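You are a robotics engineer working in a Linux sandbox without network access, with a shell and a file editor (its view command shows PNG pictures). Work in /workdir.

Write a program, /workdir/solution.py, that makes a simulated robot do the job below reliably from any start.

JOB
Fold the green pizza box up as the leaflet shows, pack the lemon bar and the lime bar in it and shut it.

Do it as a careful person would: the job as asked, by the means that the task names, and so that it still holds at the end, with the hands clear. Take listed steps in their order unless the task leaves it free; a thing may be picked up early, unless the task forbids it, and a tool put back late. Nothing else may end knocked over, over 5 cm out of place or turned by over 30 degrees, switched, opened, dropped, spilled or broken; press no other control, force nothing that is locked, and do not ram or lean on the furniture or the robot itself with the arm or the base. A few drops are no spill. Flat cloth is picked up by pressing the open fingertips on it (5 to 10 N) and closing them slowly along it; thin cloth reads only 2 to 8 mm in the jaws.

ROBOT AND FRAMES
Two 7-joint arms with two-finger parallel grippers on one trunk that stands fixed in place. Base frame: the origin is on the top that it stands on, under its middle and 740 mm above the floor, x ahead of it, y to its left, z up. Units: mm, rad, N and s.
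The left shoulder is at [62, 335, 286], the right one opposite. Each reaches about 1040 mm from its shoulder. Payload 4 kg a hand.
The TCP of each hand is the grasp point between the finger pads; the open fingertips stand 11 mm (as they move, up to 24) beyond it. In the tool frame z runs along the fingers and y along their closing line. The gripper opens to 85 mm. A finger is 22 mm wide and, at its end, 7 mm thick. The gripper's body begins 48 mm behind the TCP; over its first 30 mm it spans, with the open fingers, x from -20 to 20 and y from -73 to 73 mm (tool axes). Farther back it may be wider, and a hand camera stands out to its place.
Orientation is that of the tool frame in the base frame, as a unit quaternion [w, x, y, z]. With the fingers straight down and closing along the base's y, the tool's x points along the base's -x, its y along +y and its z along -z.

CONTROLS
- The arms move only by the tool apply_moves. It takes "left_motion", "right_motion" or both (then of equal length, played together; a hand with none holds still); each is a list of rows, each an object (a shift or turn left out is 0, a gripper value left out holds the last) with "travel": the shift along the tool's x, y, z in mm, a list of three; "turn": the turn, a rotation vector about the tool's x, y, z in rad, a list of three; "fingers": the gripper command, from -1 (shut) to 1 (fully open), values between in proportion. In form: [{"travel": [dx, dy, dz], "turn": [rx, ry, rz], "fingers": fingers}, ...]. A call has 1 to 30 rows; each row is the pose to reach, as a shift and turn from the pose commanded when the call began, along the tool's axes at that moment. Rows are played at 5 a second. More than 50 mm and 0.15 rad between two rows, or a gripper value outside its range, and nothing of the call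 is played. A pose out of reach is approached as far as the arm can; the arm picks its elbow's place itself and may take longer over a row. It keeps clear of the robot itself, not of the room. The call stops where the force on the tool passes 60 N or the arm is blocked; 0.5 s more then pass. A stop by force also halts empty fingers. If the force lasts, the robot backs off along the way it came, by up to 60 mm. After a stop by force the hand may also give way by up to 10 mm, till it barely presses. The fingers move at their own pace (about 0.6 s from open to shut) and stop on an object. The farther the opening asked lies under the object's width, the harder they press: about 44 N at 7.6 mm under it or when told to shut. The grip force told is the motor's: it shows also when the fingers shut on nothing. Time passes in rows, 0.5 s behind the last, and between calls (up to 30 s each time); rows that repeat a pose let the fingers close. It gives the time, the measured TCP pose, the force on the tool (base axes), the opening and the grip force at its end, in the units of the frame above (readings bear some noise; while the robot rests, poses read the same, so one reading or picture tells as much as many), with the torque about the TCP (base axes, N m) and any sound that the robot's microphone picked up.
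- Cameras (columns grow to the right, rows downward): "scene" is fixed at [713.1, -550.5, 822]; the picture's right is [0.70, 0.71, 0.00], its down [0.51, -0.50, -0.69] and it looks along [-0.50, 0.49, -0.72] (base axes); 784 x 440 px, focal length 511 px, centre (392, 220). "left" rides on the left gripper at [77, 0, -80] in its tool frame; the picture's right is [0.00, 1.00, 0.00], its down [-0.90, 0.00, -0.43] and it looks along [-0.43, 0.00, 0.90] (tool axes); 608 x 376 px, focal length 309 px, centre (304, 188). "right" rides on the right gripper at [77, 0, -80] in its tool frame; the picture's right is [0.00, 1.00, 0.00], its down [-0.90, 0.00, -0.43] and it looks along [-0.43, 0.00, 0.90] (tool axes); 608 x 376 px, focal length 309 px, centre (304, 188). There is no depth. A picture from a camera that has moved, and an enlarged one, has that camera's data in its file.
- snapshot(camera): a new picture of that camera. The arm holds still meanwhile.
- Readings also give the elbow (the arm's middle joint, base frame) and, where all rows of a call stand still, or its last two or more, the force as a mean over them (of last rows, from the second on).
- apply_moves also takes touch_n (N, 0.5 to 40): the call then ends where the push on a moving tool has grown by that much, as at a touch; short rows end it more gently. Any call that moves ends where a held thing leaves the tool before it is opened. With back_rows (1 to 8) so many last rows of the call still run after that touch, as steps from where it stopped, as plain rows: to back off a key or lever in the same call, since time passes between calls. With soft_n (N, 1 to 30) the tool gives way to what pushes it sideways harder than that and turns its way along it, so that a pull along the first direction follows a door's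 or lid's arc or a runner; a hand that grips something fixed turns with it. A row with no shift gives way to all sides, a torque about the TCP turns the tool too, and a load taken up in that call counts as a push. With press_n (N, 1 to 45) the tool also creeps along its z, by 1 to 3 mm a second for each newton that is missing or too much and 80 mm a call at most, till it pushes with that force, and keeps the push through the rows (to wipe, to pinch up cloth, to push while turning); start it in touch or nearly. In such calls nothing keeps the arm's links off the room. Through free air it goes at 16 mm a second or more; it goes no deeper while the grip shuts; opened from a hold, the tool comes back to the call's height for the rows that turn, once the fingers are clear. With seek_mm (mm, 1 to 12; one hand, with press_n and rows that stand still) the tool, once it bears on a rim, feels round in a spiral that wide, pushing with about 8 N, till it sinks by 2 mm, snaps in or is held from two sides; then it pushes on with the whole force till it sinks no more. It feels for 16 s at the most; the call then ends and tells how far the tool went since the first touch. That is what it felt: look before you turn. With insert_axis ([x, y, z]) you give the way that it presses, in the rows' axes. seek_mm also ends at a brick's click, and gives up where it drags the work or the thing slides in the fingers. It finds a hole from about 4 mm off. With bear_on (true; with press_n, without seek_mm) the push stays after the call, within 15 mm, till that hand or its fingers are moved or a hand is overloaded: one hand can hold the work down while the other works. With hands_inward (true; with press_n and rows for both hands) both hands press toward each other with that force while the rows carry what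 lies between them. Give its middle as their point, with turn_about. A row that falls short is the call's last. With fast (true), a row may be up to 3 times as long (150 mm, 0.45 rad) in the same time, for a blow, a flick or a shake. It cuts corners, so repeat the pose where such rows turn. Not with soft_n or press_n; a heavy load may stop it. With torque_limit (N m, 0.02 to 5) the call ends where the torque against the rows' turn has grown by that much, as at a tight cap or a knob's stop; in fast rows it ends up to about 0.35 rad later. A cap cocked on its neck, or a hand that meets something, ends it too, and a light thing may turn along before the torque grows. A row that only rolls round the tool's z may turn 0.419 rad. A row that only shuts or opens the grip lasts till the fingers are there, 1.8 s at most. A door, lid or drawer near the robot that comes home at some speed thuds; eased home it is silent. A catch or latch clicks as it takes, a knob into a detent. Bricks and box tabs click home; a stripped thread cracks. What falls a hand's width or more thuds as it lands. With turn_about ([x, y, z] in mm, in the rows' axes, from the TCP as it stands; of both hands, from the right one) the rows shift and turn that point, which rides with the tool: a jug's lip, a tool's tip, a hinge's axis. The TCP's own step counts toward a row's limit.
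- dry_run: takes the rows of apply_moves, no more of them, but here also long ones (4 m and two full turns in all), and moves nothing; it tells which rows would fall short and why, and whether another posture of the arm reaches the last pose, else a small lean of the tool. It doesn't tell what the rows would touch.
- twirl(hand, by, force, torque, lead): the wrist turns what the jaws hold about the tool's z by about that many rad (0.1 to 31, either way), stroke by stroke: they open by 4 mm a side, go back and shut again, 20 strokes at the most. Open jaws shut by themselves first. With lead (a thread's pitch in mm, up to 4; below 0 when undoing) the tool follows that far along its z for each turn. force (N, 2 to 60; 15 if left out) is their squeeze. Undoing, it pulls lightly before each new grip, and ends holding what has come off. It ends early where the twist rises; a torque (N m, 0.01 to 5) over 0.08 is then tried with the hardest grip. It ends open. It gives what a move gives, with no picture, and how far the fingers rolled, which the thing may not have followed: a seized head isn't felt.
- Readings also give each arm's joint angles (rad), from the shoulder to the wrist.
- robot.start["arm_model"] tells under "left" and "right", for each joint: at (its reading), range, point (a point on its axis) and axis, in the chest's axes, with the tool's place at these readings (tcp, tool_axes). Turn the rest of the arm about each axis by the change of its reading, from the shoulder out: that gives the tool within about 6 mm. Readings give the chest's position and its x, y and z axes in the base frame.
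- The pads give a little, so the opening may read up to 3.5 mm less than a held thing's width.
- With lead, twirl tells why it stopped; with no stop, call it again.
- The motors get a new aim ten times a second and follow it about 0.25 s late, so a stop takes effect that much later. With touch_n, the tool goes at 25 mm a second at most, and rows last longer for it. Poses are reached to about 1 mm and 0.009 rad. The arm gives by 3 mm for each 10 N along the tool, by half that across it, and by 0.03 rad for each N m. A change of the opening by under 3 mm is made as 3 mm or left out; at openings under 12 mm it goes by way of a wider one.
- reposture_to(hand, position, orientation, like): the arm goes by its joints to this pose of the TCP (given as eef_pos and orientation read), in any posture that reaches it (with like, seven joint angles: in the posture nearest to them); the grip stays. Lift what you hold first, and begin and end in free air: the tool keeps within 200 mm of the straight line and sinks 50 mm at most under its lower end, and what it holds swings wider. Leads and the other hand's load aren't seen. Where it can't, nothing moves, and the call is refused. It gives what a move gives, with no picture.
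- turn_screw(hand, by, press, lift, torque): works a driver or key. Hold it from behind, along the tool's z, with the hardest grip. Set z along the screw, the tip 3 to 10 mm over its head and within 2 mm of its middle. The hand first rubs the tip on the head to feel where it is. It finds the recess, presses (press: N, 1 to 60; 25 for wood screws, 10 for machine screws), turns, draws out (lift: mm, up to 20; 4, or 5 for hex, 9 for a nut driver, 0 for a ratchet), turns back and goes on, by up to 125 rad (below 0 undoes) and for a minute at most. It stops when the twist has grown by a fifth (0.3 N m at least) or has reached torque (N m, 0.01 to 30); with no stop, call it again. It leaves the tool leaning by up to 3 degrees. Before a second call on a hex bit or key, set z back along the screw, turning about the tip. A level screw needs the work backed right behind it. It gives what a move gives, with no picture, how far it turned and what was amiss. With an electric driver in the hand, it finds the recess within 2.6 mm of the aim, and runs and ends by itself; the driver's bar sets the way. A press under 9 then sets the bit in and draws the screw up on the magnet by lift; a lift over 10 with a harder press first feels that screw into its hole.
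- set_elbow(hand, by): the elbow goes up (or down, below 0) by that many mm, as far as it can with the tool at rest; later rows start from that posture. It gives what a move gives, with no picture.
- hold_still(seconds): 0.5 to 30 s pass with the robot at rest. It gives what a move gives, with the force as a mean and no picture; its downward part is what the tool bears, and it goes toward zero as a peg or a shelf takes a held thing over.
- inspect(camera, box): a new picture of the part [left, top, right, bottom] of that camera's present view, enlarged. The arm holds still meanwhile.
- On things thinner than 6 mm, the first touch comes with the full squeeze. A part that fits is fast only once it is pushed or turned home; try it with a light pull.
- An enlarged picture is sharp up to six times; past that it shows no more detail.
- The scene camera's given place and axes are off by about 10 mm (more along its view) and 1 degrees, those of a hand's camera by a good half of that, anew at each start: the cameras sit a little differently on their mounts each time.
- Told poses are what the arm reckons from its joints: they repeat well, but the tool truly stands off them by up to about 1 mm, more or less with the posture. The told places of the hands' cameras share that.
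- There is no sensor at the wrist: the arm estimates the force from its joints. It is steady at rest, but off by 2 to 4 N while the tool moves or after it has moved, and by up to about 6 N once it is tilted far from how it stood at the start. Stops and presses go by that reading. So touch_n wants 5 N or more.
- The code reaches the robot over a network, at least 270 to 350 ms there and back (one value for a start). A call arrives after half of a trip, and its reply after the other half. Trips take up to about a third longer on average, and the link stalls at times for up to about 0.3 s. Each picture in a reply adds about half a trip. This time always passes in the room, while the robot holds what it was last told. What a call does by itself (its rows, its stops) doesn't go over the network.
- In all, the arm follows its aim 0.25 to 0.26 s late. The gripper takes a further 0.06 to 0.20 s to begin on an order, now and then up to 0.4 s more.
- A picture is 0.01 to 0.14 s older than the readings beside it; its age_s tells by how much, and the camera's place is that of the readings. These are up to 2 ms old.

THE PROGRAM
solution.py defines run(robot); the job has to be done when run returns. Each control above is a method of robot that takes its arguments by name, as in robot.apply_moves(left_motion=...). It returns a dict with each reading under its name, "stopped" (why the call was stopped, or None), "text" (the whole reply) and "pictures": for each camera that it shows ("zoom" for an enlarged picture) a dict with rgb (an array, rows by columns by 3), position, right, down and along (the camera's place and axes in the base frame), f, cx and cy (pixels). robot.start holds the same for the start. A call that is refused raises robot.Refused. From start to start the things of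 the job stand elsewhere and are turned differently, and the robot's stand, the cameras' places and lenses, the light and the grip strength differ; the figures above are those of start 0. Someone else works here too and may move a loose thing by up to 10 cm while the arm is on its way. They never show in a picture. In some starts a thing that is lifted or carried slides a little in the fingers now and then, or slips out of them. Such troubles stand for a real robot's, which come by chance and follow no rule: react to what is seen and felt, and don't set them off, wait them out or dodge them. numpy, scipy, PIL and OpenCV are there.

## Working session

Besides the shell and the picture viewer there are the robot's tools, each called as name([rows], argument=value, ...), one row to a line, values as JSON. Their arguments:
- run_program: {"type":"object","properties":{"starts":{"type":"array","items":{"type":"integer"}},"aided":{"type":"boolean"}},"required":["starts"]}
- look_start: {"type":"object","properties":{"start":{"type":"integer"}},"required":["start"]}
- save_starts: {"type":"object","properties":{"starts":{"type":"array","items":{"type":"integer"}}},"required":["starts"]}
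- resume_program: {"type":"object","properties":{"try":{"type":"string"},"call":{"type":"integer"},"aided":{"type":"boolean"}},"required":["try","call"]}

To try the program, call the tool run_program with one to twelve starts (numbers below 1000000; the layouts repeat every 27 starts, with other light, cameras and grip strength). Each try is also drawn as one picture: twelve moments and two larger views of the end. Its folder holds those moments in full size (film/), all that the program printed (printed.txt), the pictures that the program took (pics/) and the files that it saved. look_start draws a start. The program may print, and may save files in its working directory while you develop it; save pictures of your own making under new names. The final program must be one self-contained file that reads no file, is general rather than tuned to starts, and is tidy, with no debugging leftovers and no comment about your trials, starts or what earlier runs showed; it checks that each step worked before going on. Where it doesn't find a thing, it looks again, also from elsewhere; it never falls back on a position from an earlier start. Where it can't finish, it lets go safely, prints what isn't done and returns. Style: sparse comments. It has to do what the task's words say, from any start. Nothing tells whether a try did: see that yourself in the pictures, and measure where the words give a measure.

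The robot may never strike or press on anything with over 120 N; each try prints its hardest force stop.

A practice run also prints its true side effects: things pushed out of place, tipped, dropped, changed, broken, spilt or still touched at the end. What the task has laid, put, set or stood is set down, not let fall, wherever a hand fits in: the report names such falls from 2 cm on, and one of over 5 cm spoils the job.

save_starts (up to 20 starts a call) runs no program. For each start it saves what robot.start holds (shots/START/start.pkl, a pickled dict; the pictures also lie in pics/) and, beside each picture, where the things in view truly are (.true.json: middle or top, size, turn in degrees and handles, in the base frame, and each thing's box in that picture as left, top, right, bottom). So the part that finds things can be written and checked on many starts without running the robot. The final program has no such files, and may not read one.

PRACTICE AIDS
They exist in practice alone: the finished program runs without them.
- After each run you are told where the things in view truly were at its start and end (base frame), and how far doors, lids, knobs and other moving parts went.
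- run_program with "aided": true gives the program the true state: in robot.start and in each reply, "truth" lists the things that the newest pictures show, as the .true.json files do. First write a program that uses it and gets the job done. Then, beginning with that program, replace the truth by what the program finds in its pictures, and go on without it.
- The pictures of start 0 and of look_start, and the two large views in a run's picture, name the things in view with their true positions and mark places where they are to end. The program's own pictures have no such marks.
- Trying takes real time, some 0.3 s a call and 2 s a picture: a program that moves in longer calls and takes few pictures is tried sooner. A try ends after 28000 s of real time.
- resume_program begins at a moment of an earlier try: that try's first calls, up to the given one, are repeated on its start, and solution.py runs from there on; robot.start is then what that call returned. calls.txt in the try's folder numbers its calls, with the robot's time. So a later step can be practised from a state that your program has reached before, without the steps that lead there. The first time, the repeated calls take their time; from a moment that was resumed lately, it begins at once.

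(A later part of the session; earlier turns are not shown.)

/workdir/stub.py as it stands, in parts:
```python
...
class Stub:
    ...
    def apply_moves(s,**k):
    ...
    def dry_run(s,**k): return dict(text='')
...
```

```bash
cd /workdir && cat src/d_jobs.py
```

```text
# ---------------------------------------------------------------- the steps of the job, in the box frame

HOVER = 144.0
SIDES, WINGS = ([(kind, sx) for sx in (-1, 1)] for kind in ("side", "wing"))
EARS = [("ear", sx, sy) for sx in (-1, 1) for sy in (-1, 1)]
SIDES_UP = {**dict.fromkeys(SIDES, 92), **dict.fromkeys(EARS, -35)}
EARS_IN = {**dict.fromkeys(SIDES, 89), **dict.fromkeys(EARS, 90)}
TRAY = {**EARS_IN, "front": 90, "rim": 81, "inner": 98}
LID_READY = {**TRAY, **dict.fromkeys(WINGS, 61), "flap": 100}
OPEN_BOX = {**LID_READY, "back": 40}
SHUT_BOX = {**LID_READY, **dict.fromkeys(WINGS, 88), "back": 90, "lid": 90}
FRONT_FOOT = [(-45, -END_Y, 0), (45, -END_Y, 0)]
HINGES = {name: (-60 if name in EARS else 0, 125) for name in PANELS if name != "floor"}


class Way(NamedTuple):
    """A manner in which one hand can play its part: key poses from hovering on, what the step makes its rows from,
    the line along which it pushes or holds, and the points that have to lie on the table."""
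    poses: list
    at: object
    cost: float
    line: float = 0.0
    footing: list = None


def over(pose):
    return pose.raised(max(HOVER - pose.p[2], 50))


def stances(leans):
    """Tool orientations that lean about one of their own axes only, so that the pads bear on a face or an edge."""
    for heading in range(0, 360, 45):
        yield tool(heading), 0.0
        for lean, way in itertools.product(leans, range(0, 360, 90)):
            yield tool(heading, toward(heading + way, lean)), (lean / 20) ** 2


def holders(places, angles, leans=(10, 18)):
    """Ways to press the card onto the table at one of the places (x, y, cost, line)."""
    walls = cKDTree(box_points(angles, 6))
    for (x, y, cost, line), (R, strain) in itertools.product(places, stances(leans)):
        q = tip_at(x, y, CARD, R)
        centres, radii = balls_of([q])
        if (walls.query(centres[0, 4:])[0] - radii[4:]).min() > 3:
            yield Way([over(q), q], q, cost + 0.6 * strain, line, [(x, y, 0)])


class Step:
    """parts: the ways for each hand; shapes: the box as it passes; result: the angles that it should leave;
    relapses: those that it may leave instead; watch: the hinges to look at afterwards, with the ranges to search."""
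    result, relapses, watch, seen_from_afar = {}, (), {}, False

    def done(self, angles):
        return True

    def falls_back(self, angles):
        """Whether the stage before has to be done again when this step has failed."""
        return False


class Fold(Step):
    """Lifts a panel by its edge and bends it well past upright, since the crease springs back."""

    def __init__(self, panel, hinge, length, before, bend, least, lines, holds):
        self.name, self.panel, self.hinge, self.length, self.bend, self.least = "folding up a " + (panel if panel == "flap" else panel[0]), panel, hinge, length, bend, least
        self.ears = [ear for ear in EARS if panel == ("side", ear[1])]
        self.shapes = [{**before, panel: a, **dict.fromkeys(self.ears, b)} for a, b in ((20, 0), (55, 0), (90, -40))]
        self.result = {panel: least + 6, **dict.fromkeys(self.ears, -35)}
        self.watch = {panel: (0, 112), **dict.fromkeys(self.ears, (-60, 5))}
        places = [(*place([u, v, 0], hinge)[:2], abs(v) / 120, v) for u, v in holds]
        self.parts = [list(self.workers(lines)), list(holders(places, {**before, **dict.fromkeys(SIDES, 92)}))]

    def workers(self, lines):
        for v, heading, lean in itertools.product(lines, (0, 180), (0, -10, 10, -19, 19)):
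            def at(u, z, v=v, heading=heading, lean=lean):
                R = tool(heading, (np.clip((z - 10 - u) / 3, 0, 10) * (z > 10), lean))
                return Pose([u, v, z + 6.5 * abs(sin(lean))] - R @ [-11 * cos(heading), 0, tip_reach(0)], R).placed(self.hinge)
            poses = [over(at(self.length + 5, 0)), at(self.length + 5, 0), at(self.length - 18, 3), at(*self.arc(80)), at(*self.arc(self.bend))]
            yield Way(poses, at, abs(v) / 150 + abs(lean / 12) ** 3, v, [place([self.length - 22, v, 0], self.hinge)])

    def arc(self, a):
        r = self.length - 9
        return r * cos(a) + 1.5 * sin(a), max(4, 1.5 + r * sin(a) - 1.5 * cos(a))

    def perform(self, angles, attempt, hand, holder):
        at, length, now = hand.at, self.length, angles.get(self.panel, 0)
        holder.hold(38)
        if now < 45:
            table = hand.feel_table(lambda z: at(length - 18, z)) - 0.4 * attempt
            hand.go(15, at(length - 18, 8), at(length + 5, 8), at(length + 5, table))
            depth = hand.push(lambda d: at(length - d, table), 15 + 1.5 * attempt)
            r = length - depth
            hand.go(12, *[at(r * cos(a), r * sin(a) + table) for a in (10, 20, 30)], at(length + 5, 22), at(length + 5, table))
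            stroke, bend = [at(r, table), at(r - 1, 6), at(r - 4, 12), at(r - 9, 19)], self.bend
        else:
            hand.go(30, at(length + 5, 27))
            stroke, bend = [], self.bend + (6 if now > 0.8 * self.least else 0)
        hand.go(8, *stroke, *[at(*self.arc(a)) for a in np.linspace(42, bend, 11)])
        hand.arms.wait(5)
        hand.go(20, *[at(*self.arc(a)) for a in np.arange(bend - 25, 60, -25)], at(length - 5, 0.8 * length))

    def done(self, angles):
        return angles.get(self.panel, 0) >= self.least


class Ear(Step):
    """Sweeps an ear inward with the closed fingers, then sets its side upright again."""

    def __init__(self, panel):
        self.name, self.panel, (_, self.sx, self.sy) = "turning an ear in", panel, panel
        self.shapes, self.result, self.watch = [SIDES_UP, EARS_IN], {panel: 90, ("side", self.sx): 89}, {panel: (-60, 125)}
        places = [(-42 * self.sx, 0, 0, 0), (0, -45 * self.sy, 0, 0), (0, 200 if self.sy < 0 else -125, 0.2, 0)]
        self.parts = [list(self.workers()), list(holders(places, EARS_IN, (12,)))]

    def workers(self):
        mirror = np.array([self.sx, self.sy])
        for R, strain in stances((12,)):
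            tip, root = (np.array([[x, y, z] for x in (-11, 11) for y in (-half, half)]) @ R[:2].T * mirror for half, z in ((6.5, 0), (14, -34)))
            overhang = [(tip @ toward(a, 1)).min() - (root @ toward(a, 1)).min() for a in (15, 30, 45, 60)]

            def touch(point, normal, z, R=R, tip=tip, root=root):
                pads = np.r_[tip, tip + 0.85 * root.mean(0)]
                return tip_at(*mirror * (point + normal * (CARD / 2 - (pads @ normal).min())), z, R)

            def at(a, touch=touch):
                return touch([81, 78] + toward(a + 90, np.interp(a, [-40, 0], [36, 46])), toward(a, 1), np.interp(a, [-10, 60], [15, 25]))

            def push(u, z, touch=touch):
                return touch([SIDE_X + u, 45], toward(0, 1), z)
            poses = [over(at(-62)), at(-62), at(45), at(156), push(18, 63)]
            yield Way(poses, (at, push), strain + np.mean(np.maximum(overhang, 0)) / 3)

    def perform(self, angles, attempt, hand, holder):
        (at, push), now = hand.at, angles.get(self.panel, 0)
        holder.hold(32)
        start, bend = min(now - 27, 45), 155 + (7 if now > 70 else 0)
        hand.go(30, over(at(start)), at(start))
        hand.go(12, *[at(a) for a in np.linspace(start, bend, 14)])
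        hand.arms.wait(3)
        hand.go(18, *[at(a) for a in (135, 115, 95, 75, 55)])
        hand.go(25, at(55).raised(45), push(18, 63), push(18, 33))
        hand.go(10, push(-1, 33), push(-1, 33), push(-1, 33), push(18, 33))

    def done(self, angles):
        return angles.get(self.panel, 0) >= 84


class LiftFront(Step):
    """Takes the whole front flap off the table by friction on its side edge."""
    name, result, watch = "lifting the front wall", {"front": 20}, {"front": (0, 60)}
    shapes = [{**EARS_IN, "front": a} for a in (12, 50)]

    def __init__(self):
        ways = []
        for sx, heading, lean in itertools.product((-1, 1), (0, 180), (0, -8, 8, -14, 14)):
            def at(d, a, z=0.0, sx=sx, R=tool(heading, (0, lean)), edge=-11 * cos(heading)):
                return tip_at(71.6 + d, -END_Y - 92 * cos(a), z + 92 * sin(a), R, edge).mirrored(sx)
            ways.append(Way([over(at(8, 0)), at(8, 0), at(-18, 0), at(-6, 50)], at, (lean / 16) ** 2, 0, [(50 * sx, -170, 0)]))
        self.parts = [ways, list(holders([(0, -10, 0, 0), (0, 30, 0.3, 0)], EARS_IN))]

    def perform(self, angles, attempt, hand, holder):
        at = hand.at
        holder.hold(38)
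        table = hand.feel_table(lambda z: at(-18, 0, z)) - 0.4 * attempt
        depth = 5 + 1.5 * attempt
        hand.go(12, at(-18, 0, 7), at(5, 0, 7), at(5, 0, table))
        hand.go(6, at(1 - depth, 0, table))
        hand.go(11, *[at(-depth, a) for a in (10, 20, 35, 50)])
        hand.arms.wait(1.5)
        hand.go(20, at(8, 50))

    def done(self, angles):
        return angles.get("front", 0) >= 13


class Roll(Step):
    """Stands the front wall up, wipes its rim over and draws the inner wall down against the ears."""
    name, watch = "rolling the front wall over", {"front": (0, 0)}
    relapses = [dict(zip(("front", "rim", "inner"), curl)) for curl in ((51, 46, 60), (41, 46, 60), (30, 46, 60), (52, 35, 10), (50, 2, 2))]
    result, shapes = {"front": 90, "rim": 75, "inner": 104}, [{**EARS_IN, "front": a} for a in (20, 55)]
    TILT = 5
    ERECT = [(108 * cos(a), 80 * sin(a)) for a in (18, 35, 45, 55, 65, 75, 85)] + [(1.5, 80)]
    WIPE = [(-1.5 * cos(a) - 28 * sin(a), 52.5 + 28 * cos(a) - 1.5 * sin(a)) for a in range(15, 76, 15)] + [(-56, 64)]
    BEND = (-32, 55.5), (-22, 49), (-15, 44), (-9, 39), (-4, 34)
    REBEND = (-12, 52), (-20, 45), (-22, 40), (-15, 38), (-9, 36), (-4, 33)
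    SEAT = (-3, 28), (-3, 17), (6, 21), (6, 25), (6, 25), (6, 25), (6, 13)

    def __init__(self):
        ways = []
        for x, heading, lean in itertools.product((-20, 20), (270, 90), (0, -8, 8)):
            def push(u, z, x=x, R=tool(heading, (lean, 0)), edge=11 * sin(heading)):
                return tip_at(x, -END_Y - u, z, R, edge)

            def pull(u, z, x=x, heading=heading, lean=lean):
                return tip_at(x, -END_Y - u, z - 22 * sin(self.TILT), tool(heading, (lean, self.TILT)), -11 * sin(heading))
            poses = [over(push(115, 0)), push(115, 15), push(0, 80), pull(-38, 45), pull(3, 28)]
            ways.append(Way(poses, (push, pull), (lean / 10) ** 2, 0, FRONT_FOOT))
        self.parts = [ways, list(holders([(x, y, 0, 0) for x in (-30, 30) for y in (58, 170)], EARS_IN))]

    def perform(self, angles, attempt, hand, holder):
        push, pull = hand.at
        holder.hold(35)
        if angles.get("inner", 0) > 40:
            # Sprung back: the finger presses just behind the rim and takes the wall along by friction.
            arc = [(90, angles["front"]), (51, angles["front"]), (51.5, 62), (53, 74), (54, 84), (55, 92)]
            above, *course = [push(r * cos(a + 12), 1.5 + r * sin(a + 12)) for r, a in arc]
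            hand.go(30, over(above), above)
            hand.go(4, *course, push(-26, 55.5), *[pull(u, z) for u, z in self.REBEND])
        else:
            hand.go(30, push(115, 15))
            hand.go(10, *[push(u, z) for u, z in self.ERECT])
            hand.go(6, *[push(u, z) for u, z in self.WIPE])
            hand.go(4, *[pull(u, z) for u, z in self.BEND])
        hand.go(4, *[pull(u, z) for u, z in self.SEAT])
        hand.arms.wait(3)
        hand.go(10, pull(-20, 20), pull(-38, 48))

    def done(self, angles):
        return angles["front"] > 80

    def falls_back(self, angles):
        return angles["front"] < 12


class Lock(Step):
    """Presses on the rim till both tabs have clicked into their slots."""
    name, result, shapes = "locking the front wall", {name: TRAY[name] for name in Roll.result}, [TRAY]
    relapses = Roll.relapses[:3]

    def __init__(self):
        presses = [(lambda x, z, R=R: tip_at(x, 5 - END_Y, z, R), strain) for R, strain in stances((10,)) if abs(R[1, 2]) < 0.01]
        self.parts = [[Way([over(at(0, 50)), at(-40, 50), at(40, 50)], at, strain, 0, FRONT_FOOT) for at, strain in presses]]
        self.clicks = self.rounds = 0

    def perform(self, angles, attempt, hand):
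        for x in (0, -40, 40):
            hand.go(30, hand.at(x, 64))
            for z in range(52, 36, -3):
                self.clicks = hand.arms.heard.count("click")
                if self.clicks > 1 or hand.force()[2] > 30:
                    break
                hand.go(4, hand.at(x, z))
            hand.go(12, hand.at(x, 64))
            if self.clicks > 1:
                break
        self.rounds += 1

    def done(self, angles):
        return self.clicks > 1 or self.clicks > 0 and self.rounds > 1

    def falls_back(self, angles):
        return self.rounds > 0


@functools.cache
def pinches(wall):
    """Ways to hold a standing wall between the pads."""
    hinge = (0, 3.5 - END_Y, -90) if wall == "front" else (SIDE_X * wall[1], 0, 90 - 90 * wall[1])
    ways = []
    for v, heading, lean in itertools.product((-42, 0, 42), (90, 270), (0, -10, 10, -20, 20)):
        q = Pose(np.array([0, v, 43.0]), tool(heading, (0, lean)), 30).placed(hinge)
        ways.append(Way([over(q), q], q, abs(v) / 200 + (lean / 22) ** 2))
    return ways


class RaiseBack(Step):
    """One hand tips the tray so that the other gets behind the lid's end and swings lid and back wall up."""
    name, result, watch = "raising the back wall", {"back": 40}, {"back": (0, 70)}
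    seen_from_afar = True
    shapes = [{**LID_READY, "back": a} for a in (8, 30, 60, 90)]

    def __init__(self):
        ways = []
        for x, heading, lean in itertools.product((-20, 20), (90, 270), (0, -8, 8, -16, 16)):
            def at(u, z, x=x, R=tool(heading, (lean, 12)), edge=-11 * sin(heading)):
                return Pose(np.array([x, END_Y + u, z]) - R @ [edge, 0, tip_reach(0) - 14], R)
            ways.append(Way([over(at(225, 43)), at(225, 43), at(*self.arc(50)), at(*self.arc(95))], at, (lean / 20) ** 2))
        self.parts = [ways, pinches("front")]

    @staticmethod
    def arc(a):
        return 202 * cos(a) + 1.5 * sin(a), 1.5 + 202 * sin(a)

    def perform(self, angles, attempt, hand, holder):
        at, grip, foot = hand.at, holder.at.opened(2), np.array([0, -83, 0])
        tipped = lambda a: Pose(foot + turn([a, 0, 0]) @ (grip.p - foot), turn([a, 0, 0]) @ grip.R, 2)
        holder.pinch()
        hand.go(30, at(225, 43))
        holder.go(5, *map(tipped, (3, 6, 9)))
        hand.go(6, at(198.5 - 1.5 * attempt, 43))
        holder.go(5, *map(tipped, (6, 3, 0)))
        hand.go(20, *[at(*self.arc(a)) for a in (18, 25, 35, 45, 55, 65, 75, 85, 95)])
        hand.arms.wait(5)
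        hand.go(20, *[at(*self.arc(a)) for a in range(80, 29, -10)], at(215, 100))

    def done(self, angles):
        return angles.get("back", 0) > 25


def bar_grip(lean):
    """A way to hold a bar by its long sides, in its own frame."""
    q = tip_at(-11 * sin(lean), 0, 5 - 2 * abs(sin(lean)), tool(0, (lean, 0)), w=46).opened(66)
    return Way([over(q), q], q, (lean / 22) ** 2)


def grip_strain(things, pose, spots):
    centres, radii = balls_of([pose])
    gap = things.query(place_all(centres[0], spots), distance_upper_bound=80)[0] - radii
    return strain(gap[:, 4:].min(1), 10) + strain(gap[:, :4].min(1) + 6, 6)


BAR_GRIPS = [bar_grip(lean) for lean in (0, -10, 10, -20, 20, -32, 32, -45)]


class Pack(Step):
    """Sets a bar down in the tray; ways has each grip twice, half a turn apart."""
    name, shapes = "packing the bars", [OPEN_BOX]

    def __init__(self, y):
        self.slot, box = np.array([0, y, 0.0]), cKDTree(box_points(OPEN_BOX, 8))

        def placed(way, turned):
            poses = [q.opened(54).raised(CARD).placed((0, y, turned)) for q in way.poses]
            return way._replace(poses=poses, cost=way.cost + grip_strain(box, poses[1], np.zeros((1, 3)))[0] / 2)
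        self.ways = [[placed(way, turned) for turned in (0, 180)] for way in BAR_GRIPS]
        self.parts = [sum(self.ways, [])]

    def spot(self, box):
        return np.r_[place(self.slot, box)[:2], box[2]]

    def holds(self, box, bar):
        corners = unplace(place(bar_points(200), bar), box) - self.slot
        return (abs(corners[:, :2]) < [SIDE_X, BAR[1] / 2 + 16]).all()


def lid_point(back, lid, along, inward):
    """y and z of a point given along the lid from its hinge and inward from its plane."""
    return np.array([END_Y, CARD / 2]) + toward(back, WALL) + toward(back + lid, along) + toward(back + lid + 90, inward)


class LowerLid(Step):
    """Both hands squeeze the wings inward and carry the lid by them till they stick between the sides."""
    name, watch = "bringing the lid down", {"back": (30, 100), "lid": (0, 92)}
    result, seen_from_afar = {"back": 88, "lid": 60, **dict.fromkeys(WINGS, 88)}, True
    shapes = [{**LID_READY, "back": a, "lid": b} for a, b in ((40, 0), (70, 0), (90, 40))]
    COURSE = ((50, 0, 0), (60, 0, 0), (70, 0, 0), (80, 5, 0), (88, 10, 0), (90, 20, 0), (90, 28, 5), (90, 36, 10), (90, 44, 12),
              (90, 52, 12), (90, 60, 12), (90, 68, 12), (90, 76, 12))

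    def __init__(self):
        self.parts = [list(self.squeezers(sx)) for sx in (-1, 1)]

    def squeezers(self, sx):
        for heading, out, lean in itertools.product((0, 180), (12, 4), (0, -10, 10)):
            def at(x, back, lid, ahead=0, R=tool(heading, (out, lean)), edge=-11 * cos(heading)):
                y, z = lid_point(back, lid, 122, 24)
                return Pose(np.array([x, y - ahead, z]) - R @ [edge, 0, tip_reach(0)], R).mirrored(sx)
            poses = [at(110, 40, 0).raised(55), at(110, 40, 0), at(66, 40, 0), at(66, 70, 0), at(66, 90, 20), at(66, 90, 48, 12)]
            poses += [at(66, 90, 76, 12), at(95, 90, 76, 12)]
            yield Way(poses, at, (lean / 12) ** 2 + (12 - out) / 12)

    def perform(self, angles, attempt, *hands):
        def both(step, *course):
            hands[0].together(hands[1], step, *([hand.at(*point) for point in course] for hand in hands))

        back, lid = angles["back"], angles.get("lid", 0)
        both(30, (110, back, lid))
        both(8, (66, back, lid))
        both(11, *[(66, *point) for point in self.COURSE if point[0] + point[1] > back + lid + 4])
        hands[0].arms.wait(5)
        both(8, (95, *self.COURSE[-1]))

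    def done(self, angles):
        return angles.get("back", 0) + angles.get("lid", 0) > 135


class PressLid(Step):
    """Presses the lid home with one finger."""
    name, watch, shapes = "shutting the lid", {"lid": (20, 95)}, [SHUT_BOX]
    result, seen_from_afar = {name: SHUT_BOX[name] for name in ("back", "lid", *WINGS)}, True

    def __init__(self):
        ways = []
        for R, strain in stances((12,)):
            def at(a, R=R):
                y, z = lid_point(90, a, 122, -CARD / 2)
                return tip_at(0, y, z + 8 * cos(a), R)
            ways.append(Way([at(40).raised(20), at(60), at(92)], at, strain))
        self.parts = [ways]

    def perform(self, angles, attempt, hand):
        hand.touch(18, 8, *map(hand.at, (50, 62, 70, 76, 82, 87, 90, 92)))
        hand.arms.wait(5)
        hand.go(6, hand.pose().raised(12))

    def done(self, angles):
        return angles.get("back", 0) + angles.get("lid", 0) > 174

    def falls_back(self, angles):
        return angles.get("back", 0) + angles.get("lid", 0) < 135


SIDE_HOLDS = [(-121, -50), (-121, 0), (-121, 50), (-85, -62), (-85, 62)]


def stages():
    """The leaflet's order; the steps of one stage may come in any order."""
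    return [
        [Fold(("side", sx), (SIDE_X * sx, 0, 90 - 90 * sx), WALL, {}, 165, 86, (-50, 0, 50), SIDE_HOLDS) for sx in (-1, 1)],
        [Ear(ear) for ear in EARS],
        [LiftFront()], [Roll()], [Lock()],
        [Fold(("wing", sx), (LID_X * sx, 215, 90 - 90 * sx), FLAP, TRAY, 110, 52, sx * np.array([-20, 8, 35]), [(-112, v) for v in (-45, 0, 45)]) for sx in (-1, 1)],
        [Fold("flap", (0, FLAP_Y, 90), FLAP, {**LID_READY, "flap": 0}, 175, 96, (-35, 0, 35), [(-110, v) for v in (-35, 0, 35)])],
        [RaiseBack()], [Pack(44)], [Pack(-19)], [LowerLid()], [PressLid()],
    ]
```

```bash
cd /workdir && cat t_aid.py tr.sh lg.sh mk.sh; ls runs | tail -22
```

```text
# ---- dev patch: logs, saved views, truth
import pickle, time, traceback
OVERRIDE = False
LOG, SHOTS, OTHERS = [], [], {}
NAMES = {'left side': ('side', -1), 'right side': ('side', 1), 'back wall': 'back', 'front wall': 'front', 'wall top': 'rim', 'inner wall': 'inner', 'lid': 'lid', 'lid flap': 'flap',
         'left lid wing': ('wing', -1), 'right lid wing': ('wing', 1), 'left back ear': ('ear', -1, 1), 'right back ear': ('ear', 1, 1), 'left front ear': ('ear', -1, -1), 'right front ear': ('ear', 1, -1)}
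TRUTH = dict(angles={}, bars={}, spot=None, tilt={})
def short(k): return k if isinstance(k, str) else k[0][0] + ''.join('-+'[v > 0] for v in k[1:])
def label(st): return type(st).__name__ + (' ' + short(st.panel) if hasattr(st, 'panel') else '')
def I(v): return ' '.join(str(int(round(x))) for x in v)
def absorb(r):
    old = dict(TRUTH['angles']), TRUTH['spot'], dict(TRUTH['bars']); o = []
    for t in r.get('truth') or []:
        n = t['name']
        if n == 'green pizza box': TRUTH['spot'] = np.r_[t['centre'][:2], wrap(t['yaw'] - 90) + 90]; TRUTH['tilt']['box'] = t.get('tilt')
        elif n[16:] in NAMES and 'now' in t: TRUTH['angles'][NAMES[n[16:]]] = t['now']
        elif not n.startswith('green pizza') and not n.endswith(' bar'):
            c = np.array(t['centre'][:2]); was = OTHERS.setdefault(n, c)
            if norm(c - was) > 2.5: o.append(f'MOVED {n}({I(c - was)})'); OTHERS[n] = c
        elif n.endswith(' bar') and n[:-4] in BARS: TRUTH['bars'][n[:-4]] = np.r_[t['centre'][:2], wrap(t['yaw'] - 90, 180)]; TRUTH['tilt'][n] = (t.get('tilt'), t['centre'][2])
    o += [f'{short(k)}={v:.0f}' for k, v in TRUTH['angles'].items() if abs(v - old[0].get(k, 0)) > 0.9]
    if TRUTH['spot'] is not None and (old[1] is None or moved(old[1], TRUTH['spot']) > 0.9): o.append(f"box({I(TRUTH['spot'])})")
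    o += [f"{k}({I(v)}){TRUTH['tilt'][k + ' bar']}" for k, v in TRUTH['bars'].items() if k not in old[2] or moved(old[2][k], v) > 1.5]
    return ' '.join(o)
class Spy:
    def __init__(s, robot): s.r, s.start, s.Refused, s.n = robot, robot.start, robot.Refused, 0; absorb(robot.start)
    def __getattr__(s, name):
        def call(**k):
            r = getattr(s.r, name)(**k); s.n += 1; t = absorb(r)
            if name == 'dry_run':
                if 'short by' in r['text']: LOG.append('  #dry ' + r['text'][:200].replace('\n', ' '))
                return r
            o = f"  #{s.n} {r.get('time', 0):.0f}s {name[:5]}"
            if name != 'snapshot':
                for h in HANDS:
                    m = k.get(h + '_motion')
                    o += f" |{h[0]}" + (f"*{len(m)} p({I(r[h + '_eef_pos'])}) w{r[h + '_gripper_width']:.0f}/{r[h + '_gripper_force']:.0f}" if m else '') + f" F({I(r[h + '_contact_force'])})"
                o += ' ' + ' '.join(l[:150] for l in r['text'].split('\n') if l and not l.startswith(('time', 'left_', 'right_', 'chest', 'pictures', 'left joints', 'right joints', 'stops so')))
            if name != 'snapshot' or t: LOG.append(o + (' T: ' + t if t else ''))
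            return r
        return call
def spy_on(cls, name, f):
    g = getattr(cls, name)
    def h(self, *a, **k):
        LOG.append(f(self, *a, **k)); flush(); return g(self, *a, **k)
    setattr(cls, name, h)
def flush():
    open('log.txt', 'w').write('\n'.join(LOG) + '\n'); pickle.dump(SHOTS, open('shots.pkl', 'wb'))
def wayinfo(w):
    q = w.poses[1]; hd, ln = stance(q.R); return f'({I(q.p)}) h{hd:.0f} l({I(ln)})'
spy_on(Job, 'do', lambda s, st, roles: f"DO {'LEEWAY ' * (s.room.leeway > 0)}{label(st)} try{s.tries[st]} box({I(s.spot)}) " + ' '.join(f'{h}:{wayinfo(w)}' for h, w in roles.items()))
spy_on(Job, 'drag', lambda s, h, w, sp: f'DRAG {"LEEWAY " * (s.room.leeway > 0)}{h} {wayinfo(w)} ({I(sp[0])})->({I(sp[-1])}) n{len(sp)}')
spy_on(Job, 'carry', lambda s, n, h, i, k, g, f: f'CARRY {n} {h} {i}/{k} ({I(s.bars[n])})->({I(g())})')
spy_on(Job, 'recover', lambda s, t: f'TROUBLE {t} @' + '<'.join(f.name for f in traceback.extract_tb(t.__traceback__)[::-1][:5]))
spy_on(Job, 'stand_back', lambda s, p, e: f'STANDBACK {e} {s.sought}')
_mend = Arms.mend_elbow
def mend(self, h, slack):
    dev = lambda: norm(arm_shape(h, *self.aim[h][:2])[0] - self.last[h + '_elbow']); a = dev(); _mend(self, h, slack)
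    if a > slack: LOG.append(f'  MEND {h} {a:.0f}->{dev():.0f}')
Arms.mend_elbow = mend
_search = Flight.search
def search(self):
    if self.berth: LOG.append(f'BERTH {self.berth}')
    return _search(self)
Flight.search = search
_shoot = Job.shoot
def shoot(self, hands=HANDS):
    V = _shoot(self, hands)
    SHOTS.append(dict(call=self.arms.robot.n, last={k: v for k, v in self.arms.last.items() if k not in ('pictures', 'truth')}, told=[(v.told, v.f, v.centre) for v in V],
                      mounts=self.mounts.errors.copy(), trust=self.mounts.trust.copy(), spot=self.spot, angles=dict(self.angles), bars=dict(self.bars), by=traceback.extract_stack()[-2].name,
                      step=getattr(self, 'watching', None), truth=pickle.loads(pickle.dumps(TRUTH))))
    return V
Job.shoot = shoot
_make_out = Job.make_out
def make_out(self, views):
    ok = _make_out(self, views)
    if ok: pickle.dump(dict(height=self.room.height, table=self.room.table, spot=self.spot, bars=self.bars), open('room.pkl', 'wb')); LOG.append(f'ROOM box({I(self.spot)}) ' + ' '.join(f'{k}({I(v)})' for k, v in self.bars.items()) + f' table({I(self.room.table.ravel())})')
    return ok
Job.make_out = make_out
_fit, FITS = fit_box, []
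def fit_box(*a, **k):
    f = _fit(*a, **k); FITS.append(f); del FITS[:-1]; return f
_study = study
def study(*a):
    f = _study(*a); LOG.append(f'  ~ ({I(f.spot)}) sh{f.share:.2f} d{f.doubt:.1f} ' + ' '.join(f'{short(k)}={f.angles[k]:.0f}±{f.blur[k]:.0f}' for k in a[-1])); return f
_confirm = Job.confirm_box
def confirm(self):
    try: _confirm(self)
    finally: f = FITS[-1]; LOG.append(f'  ~ confirm {np.round(f.spot - self.spot, 1)} sh{f.share:.2f} d{f.doubt:.1f}')
Job.confirm_box = confirm
_look = Job.look
def look(self, step=Step()):
    self.watching = label(step) if type(step) is not Step else None
    _look(self, step)
    o = 'SEE ' + (label(step) + ' ' + ' '.join(f'{short(k)}={self.angles.get(k, 0):.0f}' for k in step.watch) if self.watching else '')
    if TRUTH['spot'] is not None:
        o += f" err({np.round(self.spot - TRUTH['spot'], 1)}) " + ' '.join(f'{short(k)}:{self.angles.get(k, 0) - v:+.0f}' for k, v in TRUTH['angles'].items() if abs(self.angles.get(k, 0) - v) > 6)
    LOG.append(o if self.watching else '  ' + o); self.watching = None
Job.look = look
_run = run
def run(robot):
    t = time.time()
    try: _run(Spy(robot))
    except Exception: LOG.append(traceback.format_exc()); print(traceback.format_exc(limit=-2)[-300:])
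    finally: LOG.append(f'END real {time.time() - t:.0f}s'); flush()
#!/bin/bash
# tr.sh RUNPREFIX : troubles
for d in runs/$1*; do echo "== ${d#runs/} mend $(grep -c MEND $d/log.txt) dry $(grep -c '#dry' $d/log.txt) retry: $(grep -E '^DO .*try[1-9]' $d/log.txt | awk '{print $2 $3}' | tr '\n' ' ')"; grep -oE "^TROUBLE.*|^BERTH.*|LEEWAY [A-Za-z]*|MOVED [^)]*\)|^Traceback|^[A-Za-z]*Error.*" $d/log.txt | cut -c1-${2:-130} | uniq -c | head -12; done
#!/bin/bash
# lg.sh RUN from-pattern nlines
d=$(ls -d runs/$1 | tail -1)
if [ -z "$2" ]; then grep -v '^  #' $d/log.txt | cut -c1-170; else grep -m1 -A${3:-20} -E "$2" $d/log.txt | cut -c1-${4:-230}; fi
#!/bin/bash
cat src/[a-z]_*.py "$@" > solution.py; python3 -m py_compile solution.py && wc -l solution.py
090_start102
090_start104
090_start105
090_start108
090_start111
090_start113
091_start100
091_start108
091_start110
091_start113
091_start115
091_start123
091_start140
092_start100
092_start108
092_start113
092_start115
092_start124
092_start125
092_start132
092_start138
092_start140
```

```bash
cd /workdir && cat runs/092_*/log.txt | grep '#dry' | sed -E 's/[0-9]+(\.[0-9]+)?/N/g' | cut -c1-200 | sort | uniq -c | sort -rn | head -14; echo; grep -h '#dry' runs/092_start140/log.txt | head -5; grep -h '#dry.*other arm' runs/092_*/log.txt | head -8; grep -h "out of reach" runs/09[01]_*/log.txt | grep -v TROUBLE | cut -c1-330 | head -6
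```

```text
    194   #dry right hand would fall short: row N, N (row N: the arm would meet the robot's body; short by N mm and N rad; another posture of the arm reaches the last pose)
    164   #dry left hand would fall short: row N, N (row N: the arm would meet the robot's body; short by N mm and N rad; another posture of the arm reaches the last pose)
     49   #dry right hand would fall short: row N, N, N, N, N, N, N (row N: joint N, N at its end (N is at the shoulder); short by N mm and N rad; another posture of the arm reaches the last pose)
     46   #dry left hand would fall short: row N (row N: joint N, N at its end (N is at the shoulder); short by N mm and N rad; another posture of the arm reaches the last pose)
     32   #dry right hand would fall short: row N, N, N, N (row N: joint N, N at its end (N is at the shoulder); short by N mm and N rad; another posture of the arm reaches the last pose)
     30   #dry right hand would fall short: row N, N, N (row N: joint N, N at its end (N is at the shoulder); short by N mm and N rad; another posture of the arm reaches the last pose)
     30   #dry right hand would fall short: row N (row N: joint N, N at its end (N is at the shoulder); short by N mm and N rad; another posture of the arm reaches the last pose)
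     28   #dry left hand would fall short: row N, N (row N: joint N, N at its end (N is at the shoulder); short by N mm and N rad; another posture of the arm reaches the last pose)
     26   #dry right hand would fall short: row N, N, N, N, N (row N: the arm would meet the robot's body; short by N mm and N rad; another posture of the arm reaches the last pose)
     24   #dry left hand would fall short: row N, N, N, N (row N: the arm would meet the robot's body; short by N mm and N rad; another posture of the arm reaches the last pose)
     22   #dry right hand would fall short: row N, N (row N: joint N, N at its end (N is at the shoulder); short by N mm and N rad; another posture of the arm reaches the last pose)
     16   #dry right hand would fall short: row N, N, N, N, N, N (row N: the arm would meet the robot's body; short by N mm and N rad; another posture of the arm reaches the last pose)
     16   #dry left hand would fall short: row N, N, N, N, N (row N: the arm would meet the robot's body; short by N mm and N rad; another posture of the arm reaches the last pose)
     16   #dry left hand would fall short: row N (row N: the arm would meet the robot's body; short by N mm and N rad; another posture of the arm reaches the last pose)

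  #dry right hand would fall short: row 14, 15, 16, 17, 18 (row 14: the arm would meet the robot's body; short by 18.0 mm and 2.443 rad; another posture of the arm reaches the last pose)
  #dry right hand would fall short: row 14, 15, 16, 17, 18 (row 14: the arm would meet the robot's body; short by 18.0 mm and 2.443 rad; another posture of the arm reaches the last pose)
  #dry right hand would fall short: row 14, 15, 16, 17, 18 (row 14: the arm would meet the robot's body; short by 15.0 mm and 2.182 rad; another posture of the arm reaches the last pose)
  #dry right hand would fall short: row 14, 15, 16, 17, 18 (row 14: the arm would meet the robot's body; short by 15.0 mm and 2.182 rad; another posture of the arm reaches the last pose)
  #dry right hand would fall short: row 28 (row 28: the arm would meet the robot's body; short by 2.0 mm and 1.134 rad; another posture of the arm reaches the last pose)
  #dry left hand would fall short: row 16, 17 (row 16: the arm would meet the other arm; short by 6.0 mm and 2.025 rad; another posture of the arm reaches the last pose)
  #dry left hand would fall short: row 16, 17 (row 16: the arm would meet the other arm; short by 6.0 mm and 2.025 rad; another posture of the arm reaches the last pose)
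  #dry left hand would fall short: row 16, 17 (row 16: the arm would meet the other arm; short by 6.0 mm and 2.025 rad; another posture of the arm reaches the last pose)
  #dry left hand would fall short: row 16, 17 (row 16: the arm would meet the other arm; short by 6.0 mm and 2.025 rad; another posture of the arm reaches the last pose)
  #dry left hand would fall short: row 16, 17 (row 16: the arm would meet the other arm; short by 6.0 mm and 2.025 rad; another posture of the arm reaches the last pose)
  #dry left hand would fall short: row 16, 17 (row 16: the arm would meet the other arm; short by 6.0 mm and 2.042 rad; another posture of the arm reaches the last pose)
  #dry left hand would fall short: row 16, 17 (row 16: the arm would meet the other arm; short by 6.0 mm and 2.025 rad; another posture of the arm reaches the last pose)
  #dry left hand would fall short: row 16, 17 (row 16: the arm would meet the other arm; short by 6.0 mm and 2.025 rad; another posture of the arm reaches the last pose)
  #23 96s set_e |l F(-1 1 -1) |r F(0 -1 -1) left hand out of reach, approached as far as the arm can: row 1
  #96 236s set_e |l F(-2 2 -1) |r F(1 -2 -1) left hand out of reach, approached as far as the arm can: row 1
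  #368 789s set_e |l F(-1 -1 0) |r F(0 -1 -2) right hand out of reach, approached as far as the arm can: row 1
  #22 89s set_e |l F(0 2 -2) |r F(0 -2 1) left hand out of reach, approached as far as the arm can: row 1
  #185 436s set_e |l F(-1 0 1) |r F(1 -2 -1) right hand out of reach, approached as far as the arm can: row 1
  #250 557s set_e |l F(0 2 1) |r F(1 -2 -1) right hand out of reach, approached as far as the arm can: row 1
```

```bash
cd /workdir && cp solution.py /tmp/solution_dev.py && cat > solution.py <<'EOF'
import numpy as np
from scipy.spatial.transform import Rotation
def run(robot):
    for sign in (1, -1):
        for wrap in (True, False):
            rows = []
            for a in np.radians(np.arange(1, 29) * 7.6) * sign:
                v = Rotation.from_rotvec([0, 0, a]).as_rotvec() if wrap else np.array([0, 0, a])
                rows.append({"travel": [0, 0, 0], "turn": v.tolist()})
            r = robot.dry_run(right_motion=rows)
            print(sign, wrap, r["text"][:260].replace("\n", " "))
    print({k: v for k, v in r.items() if k != "pictures"})
    rows = [{"travel": [0, 0, 0], "turn": [0, 0, -a]} for a in np.radians(np.arange(1, 29) * 7.6)]
    r = robot.apply_moves(right_motion=rows)
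    print(r["stopped"], r["right_joint angles"], r["text"][:100])
EOF
```

```text
(no output)
```

run_program(starts=[0], aided=true)

```text
start 0: the program ran to its end; ended at 5 s after 5 calls; force stops 0; side effects: none; picture: runs/093_start0/film.png
truly, at the start (base frame, mm): green pizza box middle [149.0, -112.0, 2.0], turned -168.0 degrees; lemon bar middle [288.0, 205.0, 10.0], turned -160.0 degrees; green pizza box inside top [150.0, -113.0, 3.0], turned -168.0 degrees; lime bar middle [45.0, 204.0, 10.0], turned -53.0 degrees; green pizza box left side middle [249.0, -91.0, 2.0], turned to -0.0 degrees (shut 90.0, open 0.0); green pizza box left back ear middle [271.0, -195.0, 2.0], turned to 0.0 degrees (shut 90.0, open 0.0); green pizza box left front ear middle [228.0, 14.0, 2.0], turned to -0.0 degrees (shut 90.0, open 0.0); green pizza box left lid wing middle [282.0, -301.0, 2.0], turned to 0.0 degrees (shut 90.0, open 0.0); green pizza box back wall middle [171.0, -217.0, 2.0], turned to -0.0 degrees (shut 90.0, open 0.0); green pizza box front wall middle [128.0, -6.0, 2.0], turned to -0.0 degrees (shut 90.0, open 0.0); green pizza box wall top middle [122.0, 22.0, 2.0], turned to -0.0 degrees (shut 90.0, open 0.0); green pizza box inner wall middle [116.0, 50.0, 2.0], turned to 0.0 degrees (shut 90.0, open 0.0); green pizza box lid middle [192.0, -317.0, 2.0], turned to 0.0 degrees (shut 90.0, open 0.0); green lolly mould middle [590.0, 784.0, 39.0], turned 0.0 degrees
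truly, at the end (base frame, mm): green pizza box middle [149.0, -112.0, 2.0], turned -168.0 degrees; lemon bar middle [288.0, 205.0, 10.0], turned -160.0 degrees; lime bar middle [45.0, 204.0, 10.0], turned -53.0 degrees; green pizza box left side middle [249.0, -91.0, 2.0], turned to -0.0 degrees (shut 90.0, open 0.0); green pizza box left back ear middle [271.0, -195.0, 2.0], turned to 0.0 degrees (shut 90.0, open 0.0); green pizza box left front ear middle [228.0, 14.0, 2.0], turned to -0.0 degrees (shut 90.0, open 0.0); green pizza box left lid wing middle [282.0, -301.0, 2.0], turned to 0.0 degrees (shut 90.0, open 0.0); green pizza box back wall middle [171.0, -217.0, 2.0], turned to -0.0 degrees (shut 90.0, open 0.0); green pizza box front wall middle [128.0, -6.0, 2.0], turned to -0.0 degrees (shut 90.0, open 0.0); green pizza box wall top middle [122.0, 22.0, 2.0], turned to -0.0 degrees (shut 90.0, open 0.0); green pizza box inner wall middle [116.0, 50.0, 2.0], turned to 0.0 degrees (shut 90.0, open 0.0); green pizza box lid middle [192.0, -317.0, 2.0], turned to 0.0 degrees (shut 90.0, open 0.0); green lolly mould middle [590.0, 784.0, 39.0], turned 0.0 degrees
truly, parts that move: green pizza box left side turns from 90 (shut) to 0 (open) degrees: -0 at the start, -0 to -0 on the way, -0 at the end; green pizza box left back ear turns from 90 (shut) to 0 (open) degrees: 0 at the start, 0 to 0 on the way, 0 at the end; green pizza box left front ear turns from 90 (shut) to 0 (open) degrees: -0 at the start, -0 to -0 on the way, -0 at the end; green pizza box left lid wing turns from 90 (shut) to 0 (open) degrees: 0 at the start, 0 to 0 on the way, 0 at the end; green pizza box back wall turns from 90 (shut) to 0 (open) degrees: -0 at the start, -0 to -0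 on the way, -0 at the end; green pizza box front wall turns from 90 (shut) to 0 (open) degrees: -0 at the start, -0 to -0 on the way, -0 at the end; green pizza box wall top turns from 90 (shut) to 0 (open) degrees: -0 at the start, -0 to -0 on the way, -0 at the end; green pizza box inner wall turns from 90 (shut) to 0 (open) degrees: 0 at the start, 0 to 0 on the way, 0 at the end
0, 'foot_top_z': [0.0, 3.0]}, {'name': 'lemon bar', 'centre': [288.0, 205.0, 10.0], 'size': [49.0, 109.0, 19.0], 'yaw': -160.0, 'tilt': 0, 'foot_top_z': [0.0, 19.0]}, {'name': 'green pizza box inside', 'top': [150.0, -113.0, 3.0], 'size': [126.0, 126.0], 'yaw': -168.0}, {'name': 'lime bar', 'centre': [45.0, 204.0, 10.0], 'size': [49.0, 109.0, 19.0], 'yaw': -53.0, 'tilt': 0, 'foot_top_z': [0.0, 19.0]}, {'name': 'green pizza box left side', 'centre': [249.0, -91.0, 2.0], 'moves': 'turns', 'axis': [0.2, -0.98, 0.0], 'pivot': [224.0, -96.0, 2.0], 'now': -0.0, 'shut_open': [90.0, 0.0]}, {'name': 'green pizza box left back ear', 'centre': [271.0, -195.0, 2.0], 'handles': [[265.0, -219.0, 2.0]], 'moves': 'turns', 'axis': [-0.98, -0.2, 0.0], 'pivot': [266.0, -167.0, 2.0], 'now': 0.0, 'shut_open': [90.0, 0.0]}, {'name': 'green pizza box left front ear', 'centre': [228.0, 14.0, 2.0], 'handles': [[213.0, 35.0, 2.0]], 'moves': 'turns', 'axis': [0.98, 0.2, 0.0], 'pivot': [234.0, -14.0, 2.0], 'now': -0.0, 'shut_open': [90.0, 0.0]}, {'name': 'green pizza box left lid wing', 'centre': [282.0, -301.0, 2.0], 'handles': [[300.0, -310.0, 2.0]], 'moves': 'turns', 'axis': [0.2, -0.98, 0.0], 'pivot': [262.0, -302.0, 2.0], 'now': 0.0, 'shut_open': [90.0, 0.0]}, {'name': 'green pizza box back wall', 'centre': [171.0, -217.0, 2.0], 'moves': 'turns', 'axis': [-0.98, -0.2, 0.0], 'pivot': [166.0, -191.0, 2.0], 'now': -0.0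, 'shut_open': [90.0, 0.0]}, {'name': 'green pizza box front wall', 'centre': [128.0, -6.0, 2.0], 'moves': 'turns', 'axis': [0.98, 0.2, 0.0], 'pivot': [133.0, -32.0, 2.0], 'now': -0.0, 'shut_open': [90.0, 0.0]}, {'name': 'green pizza box wall top', 'centre': [122.0, 22.0, 2.0], 'moves': 'turns', 'axis': [0.98, 0.2, 0.0], 'pivot': [123.0, 18.0, 2.0], 'now': -0.0, 'shut_open': [90.0, 0.0]}, {'name': 'green pizza box inner wall', 'centre': [116.0, 50.0, 2.0], 'handles': [[113.0, 66.0, 2.0]], 'moves': 'turns', 'axis': [0.98, 0.2, 0.0], 'pivot': [121.0, 25.0, 2.0], 'now': 0.0, 'shut_open': [90.0, 0.0]}, {'name': 'green pizza box lid', 'centre': [192.0, -317.0, 2.0], 'moves': 'turns', 'axis': [-0.98, -0.2, 0.0], 'pivot': [176.0, -241.0, 2.0], 'now': 0.0, 'shut_open': [90.0, 0.0]}, {'name': 'green lolly mould', 'centre': [590.0, 784.0, 39.0], 'size': [39.0, 39.0, 78.0], 'yaw': 0.0, 'tilt': 0, 'foot_top_z': [0.0, 78.0]}]}
None [0.037, 1.319, -2.037, 1.45, 1.353, 2.049, 3.063] time: 4.9
left_eef_pos: [505.3, 445.1, 311.7]
left_orientation: [0.001, 0.0, 1.0, -0.001]
left_conta
```

```bash
cd /workdir && head -4 runs/093_start0/printed.txt | cut -c1-300; sed -n 5p runs/093_start0/printed.txt | cut -c1-200
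```

```text
1 True right hand would fall short: row 24, 25, 26, 27, 28 (row 24: joint 6, 7 at its end (1 is at the shoulder); short by 1.0 mm and 1.571 rad; another posture of the arm reaches the last pose)
1 False every row is in reach
-1 True right hand would fall short: row 12, 13, 14, 15, 16, 17, 18, 19, 20, 21, 22, 23, 24 (row 12: joint 6, 7 at its end (1 is at the shoulder); short by 1.0 mm and 0.07 rad; another posture of the arm reaches the last pose)
-1 False right hand would fall short: row 12, 13, 14, 15, 16, 17, 18, 19, 20, 21, 22, 23, 24, 25, 26, 27, 28 (row 12: joint 6, 7 at its end (1 is at the shoulder); short by 1.0 mm and 0.07 rad; another posture of the arm reaches the last pose)
{'stopped': None, 'text': 'right hand would fall short: row 12, 13, 14, 15, 16, 17, 18, 19, 20, 21, 22, 23, 24, 25, 26, 27, 28 (row 12: joint 6, 7 at its end (1 is at the shoulder); short by 1.0 mm an
```

```bash
cd /workdir && sed -n '/^def table_/,$p' src/b_vision.py | head -5; grep -n "^def \|^class " src/a_geom.py src/b_vision.py | cut -c1-110; sed -n '/^class Room/,$p' src/b_vision.py; sed -n '/^def lens_at/,/^$/p' src/*.py
```

```text
src/a_geom.py:21:class Trouble(Exception):
src/a_geom.py:25:class NoWay(Trouble):
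src/a_geom.py:29:class NoRoom(Trouble):
src/a_geom.py:33:class DeadEnd(Trouble):
src/a_geom.py:39:def sin(a):
src/a_geom.py:43:def cos(a):
src/a_geom.py:47:def first(items):
src/a_geom.py:51:def angle_of(x, y):
src/a_geom.py:55:def toward(heading, length):
src/a_geom.py:59:def wrap(a, period=360):
src/a_geom.py:63:def norm(v):
src/a_geom.py:67:def turn(v):
src/a_geom.py:71:def turn_of(R):
src/a_geom.py:75:def yaw(a):
src/a_geom.py:79:def tool(heading, lean=(0, 0)):
src/a_geom.py:84:def stance(R):
src/a_geom.py:92:class Pose(NamedTuple):
src/a_geom.py:112:def place(points, spot):
src/a_geom.py:116:def place_all(points, spots):
src/a_geom.py:121:def unplace(points, spot):
src/a_geom.py:125:def between(poses, step, twist=8.0):
src/a_geom.py:142:def shoulder(hand):
src/a_geom.py:146:def tip_reach(w):
src/a_geom.py:150:def tip_at(x, y, z, R, edge=0.0, w=0.0):
src/a_geom.py:159:def lens_at(point, heading):
src/a_geom.py:165:def hand_balls(w):
src/a_geom.py:175:def balls_of(poses):
src/a_geom.py:180:def arm_shape(hand, p, R):
src/a_geom.py:194:def cramped(hand, p, R):
src/a_geom.py:200:def arm_balls(hand, elbow, wrist):
src/a_geom.py:206:def joints_for(hand, pose):
src/a_geom.py:216:def ball_gap(a, ra, b, rb):
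src/a_geom.py:220:def trunk_gap(P):
src/a_geom.py:240:def both_halves(half):
src/a_geom.py:244:def panel_table():
src/a_geom.py:268:def folded(angles):
src/a_geom.py:281:def inside(outline, P):
src/a_geom.py:288:def along_edge(a, b, step, ends=0.0):
src/a_geom.py:293:def box_points(angles, step=12.0, names=None, filled=True):
src/b_vision.py:8:def robot_balls(reading, poses):
src/b_vision.py:20:class View:
src/b_vision.py:73:def covered(eye, P, moves):
src/b_vision.py:83:class Rims:
src/b_vision.py:110:class Sketch:
src/b_vision.py:155:class Mounts:
src/b_vision.py:165:class Fit(NamedTuple):
src/b_vision.py:180:def fit_box(views, mounts, spot, angles, watch=(), reaches=(6, 4, 3)):
src/b_vision.py:219:def likeness(views, spot, angles):
src/b_vision.py:223:def study(views, mounts, spot, guesses, watch):
src/b_vision.py:239:def search_box(views, spot, angles):
src/b_vision.py:251:def ground_cells(z, cell):
src/b_vision.py:255:def evidence(views, mask, points):
src/b_vision.py:261:def best_match(signs, cells, shape, size, turns):
src/b_vision.py:276:def find_blank(views):
src/b_vision.py:283:def bar_points(step=12.0):
src/b_vision.py:288:def in_sight(view, P, spot, angles):
src/b_vision.py:293:def find_bar(views, name, box, near=None):
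src/b_vision.py:313:def bar_floor(bar, box):
src/b_vision.py:317:class Room:
class Room:
    """The table top and the free space over it, from what the pictures show to be bare."""
    CELL, TOP = 8, 320

    def __init__(self, views, box, bars):
        cells = ground_cells(0, self.CELL)
        blank = np.any([inside(outline, unplace(cells, box)) for _, outline in PANELS.values()], 0)
        ring = ndimage.binary_dilation(blank, iterations=7) & ~ndimage.binary_dilation(blank, iterations=2)
        levels = np.arange(0, self.TOP, self.CELL)
        voxels = (cells[:, :, None] + np.multiply.outer(levels, UP)).astype(np.float32)
        free, wood = np.zeros(voxels.shape[:3], bool), []
        for v in views:
            same = [(w, w.project(cells[ring])) for w in views if w.hand == v.hand]
            usual = np.median(np.vstack([w.read(w.rgb, uv)[w.read(w.open, uv) > 0] for w, uv in same]), 0) + 4
            red = cv2.blur(v.green, (5, 5)) * (usual[1] + usual[0]) / (usual[1] - usual[0])
            things = np.zeros_like(v.open)
            for P in [place(o, box) for _, o in PANELS.values()] + [place(np.r_[bar_points(), bar_points() * [1, 1, 0]], s) for s in bars]:
                cv2.fillConvexPoly(things, cv2.convexHull(np.round(v.project(P).clip(-4000, 4000)).astype(np.int32)), 1)
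            things = cv2.dilate(things, np.ones((13, 13), np.uint8)) > 0
            bare = (red > 0.33) & (red < 1.9) | things & ndimage.binary_dilation(v.card | v.bar["lemon"] | v.bar["lime"], iterations=9)
            bare = ndimage.binary_opening(bare & (v.open > 0), iterations=3)
            free |= v.read(bare, v.project(voxels))
            woodiness = red - 0.5 * np.log((v.rgb[..., 1] + 4) / usual[1])
            wood.append(np.where(v.read(bare & ~things, v.project(cells)), v.read(woodiness, v.project(cells)), np.nan))
        self.table = self.table_edges(np.ma.masked_invalid(wood).mean(0), cells, np.array([box, *bars, *map(shoulder, HANDS)])[:, :2])
        free[:, :, 0] |= blank | (trunk_gap(cells + 80 * UP) < 45)
        height = np.where(free.any(2), levels[free.argmax(2)], self.TOP)
        self.build(np.where(self.support(cells) > 0, ndimage.grey_opening(height, 3), ndimage.grey_opening(height, 9)))

    def filled_out(self, height, cells):
        """The cameras see under the ends and the top of a leaning sheet: each thing gets its usual cross-section all along, a bit taller."""
        labels, count = ndimage.label((height > 0) & (height < self.TOP))
        for thing in (labels == k + 1 for k in range(count)):
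            h, strips = height[thing], np.rint(cells[thing][:, :2] @ toward(np.arange(0, 180, 2), 1 / self.CELL)).astype(int)
            strip = min((strips - strips.min(0)).T, key=lambda s: abs(h - (np.bincount(s, h) / np.bincount(s).clip(1))[s]).sum())
            for s in np.unique(strip):
                h[strip == s] = h[strip == s].clip(np.percentile(h[strip == s], 70, method="nearest"))
            height[thing] = h + 0.3 * (h - 130).clip(0)
        return height

    def build(self, height):
        cells, levels = ground_cells(0, self.CELL), np.arange(0, 800, self.CELL)
        self.height, self.shunned, self.leeway = height.copy(), collections.Counter(), 0
        height = self.filled_out(height.copy(), cells)
        self.field = (ndimage.distance_transform_edt(levels >= height[..., None]).astype(np.float32) - 0.5) * self.CELL
        self.flat = self.field[:, :, :1].copy()
        for k, z in enumerate(levels):
            self.field[:, :, k] = np.minimum(self.field[:, :, k], trunk_gap(cells + z * UP))

    @staticmethod
    def table_edges(wood, cells, known):
        """Lowest and highest x and y of the table: where the wood first ends beyond the things that lie on it."""
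        edges = np.zeros((2, 2))
        for axis, (lo, hi) in enumerate([(-420, 420), (-60, 240)]):
            places, across = np.moveaxis(cells, axis, 0)[:, 0, axis], np.moveaxis(cells, axis, 0)[0, :, 1 - axis]
            profile = np.ma.median(np.moveaxis(wood, axis, 0)[:, (across > lo) & (across < hi)], 1).filled(0)
            for end, sign in enumerate((-1, 1)):
                out, level = sign * places[::sign], profile[::sign]
                drop, lasting = (np.convolve(level, np.sign(np.arange(-n, n + 1)) / n, "same") for n in (2, 6))
                peaks = (drop > 0.2) & (lasting > 0.15) & (drop == ndimage.maximum_filter1d(drop, 5))
                peaks &= out > (sign * known[:, axis]).max() + 20
                edges[end, axis] = sign * (out[peaks][0] if peaks.any() else out[-1])
        return edges

    def gap(self, P, flat=False):
        """Distance from points to the nearest standing thing; flat card passes under the robot's own feet."""
        field = self.flat if flat else self.field
        index = np.rint((P - [AREA[0], AREA[1], 0]) / self.CELL).astype(np.int32)
        return field.ravel()[np.ravel_multi_index(np.moveaxis(index, -1, 0), field.shape, mode="clip")] + self.leeway

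    def support(self, P):
        """How far points lie inside the table's edges."""
        return np.minimum(P[..., :2] - self.table[0], self.table[1] - P[..., :2]).min(-1)
def lens_at(point, heading):
    """Pose with the hand camera at point, looking straight down."""
    R = tool(heading) @ turn([0, LENS_TILT, 0])
    return Pose(np.asarray(point, float) - R @ LENS, R)
```

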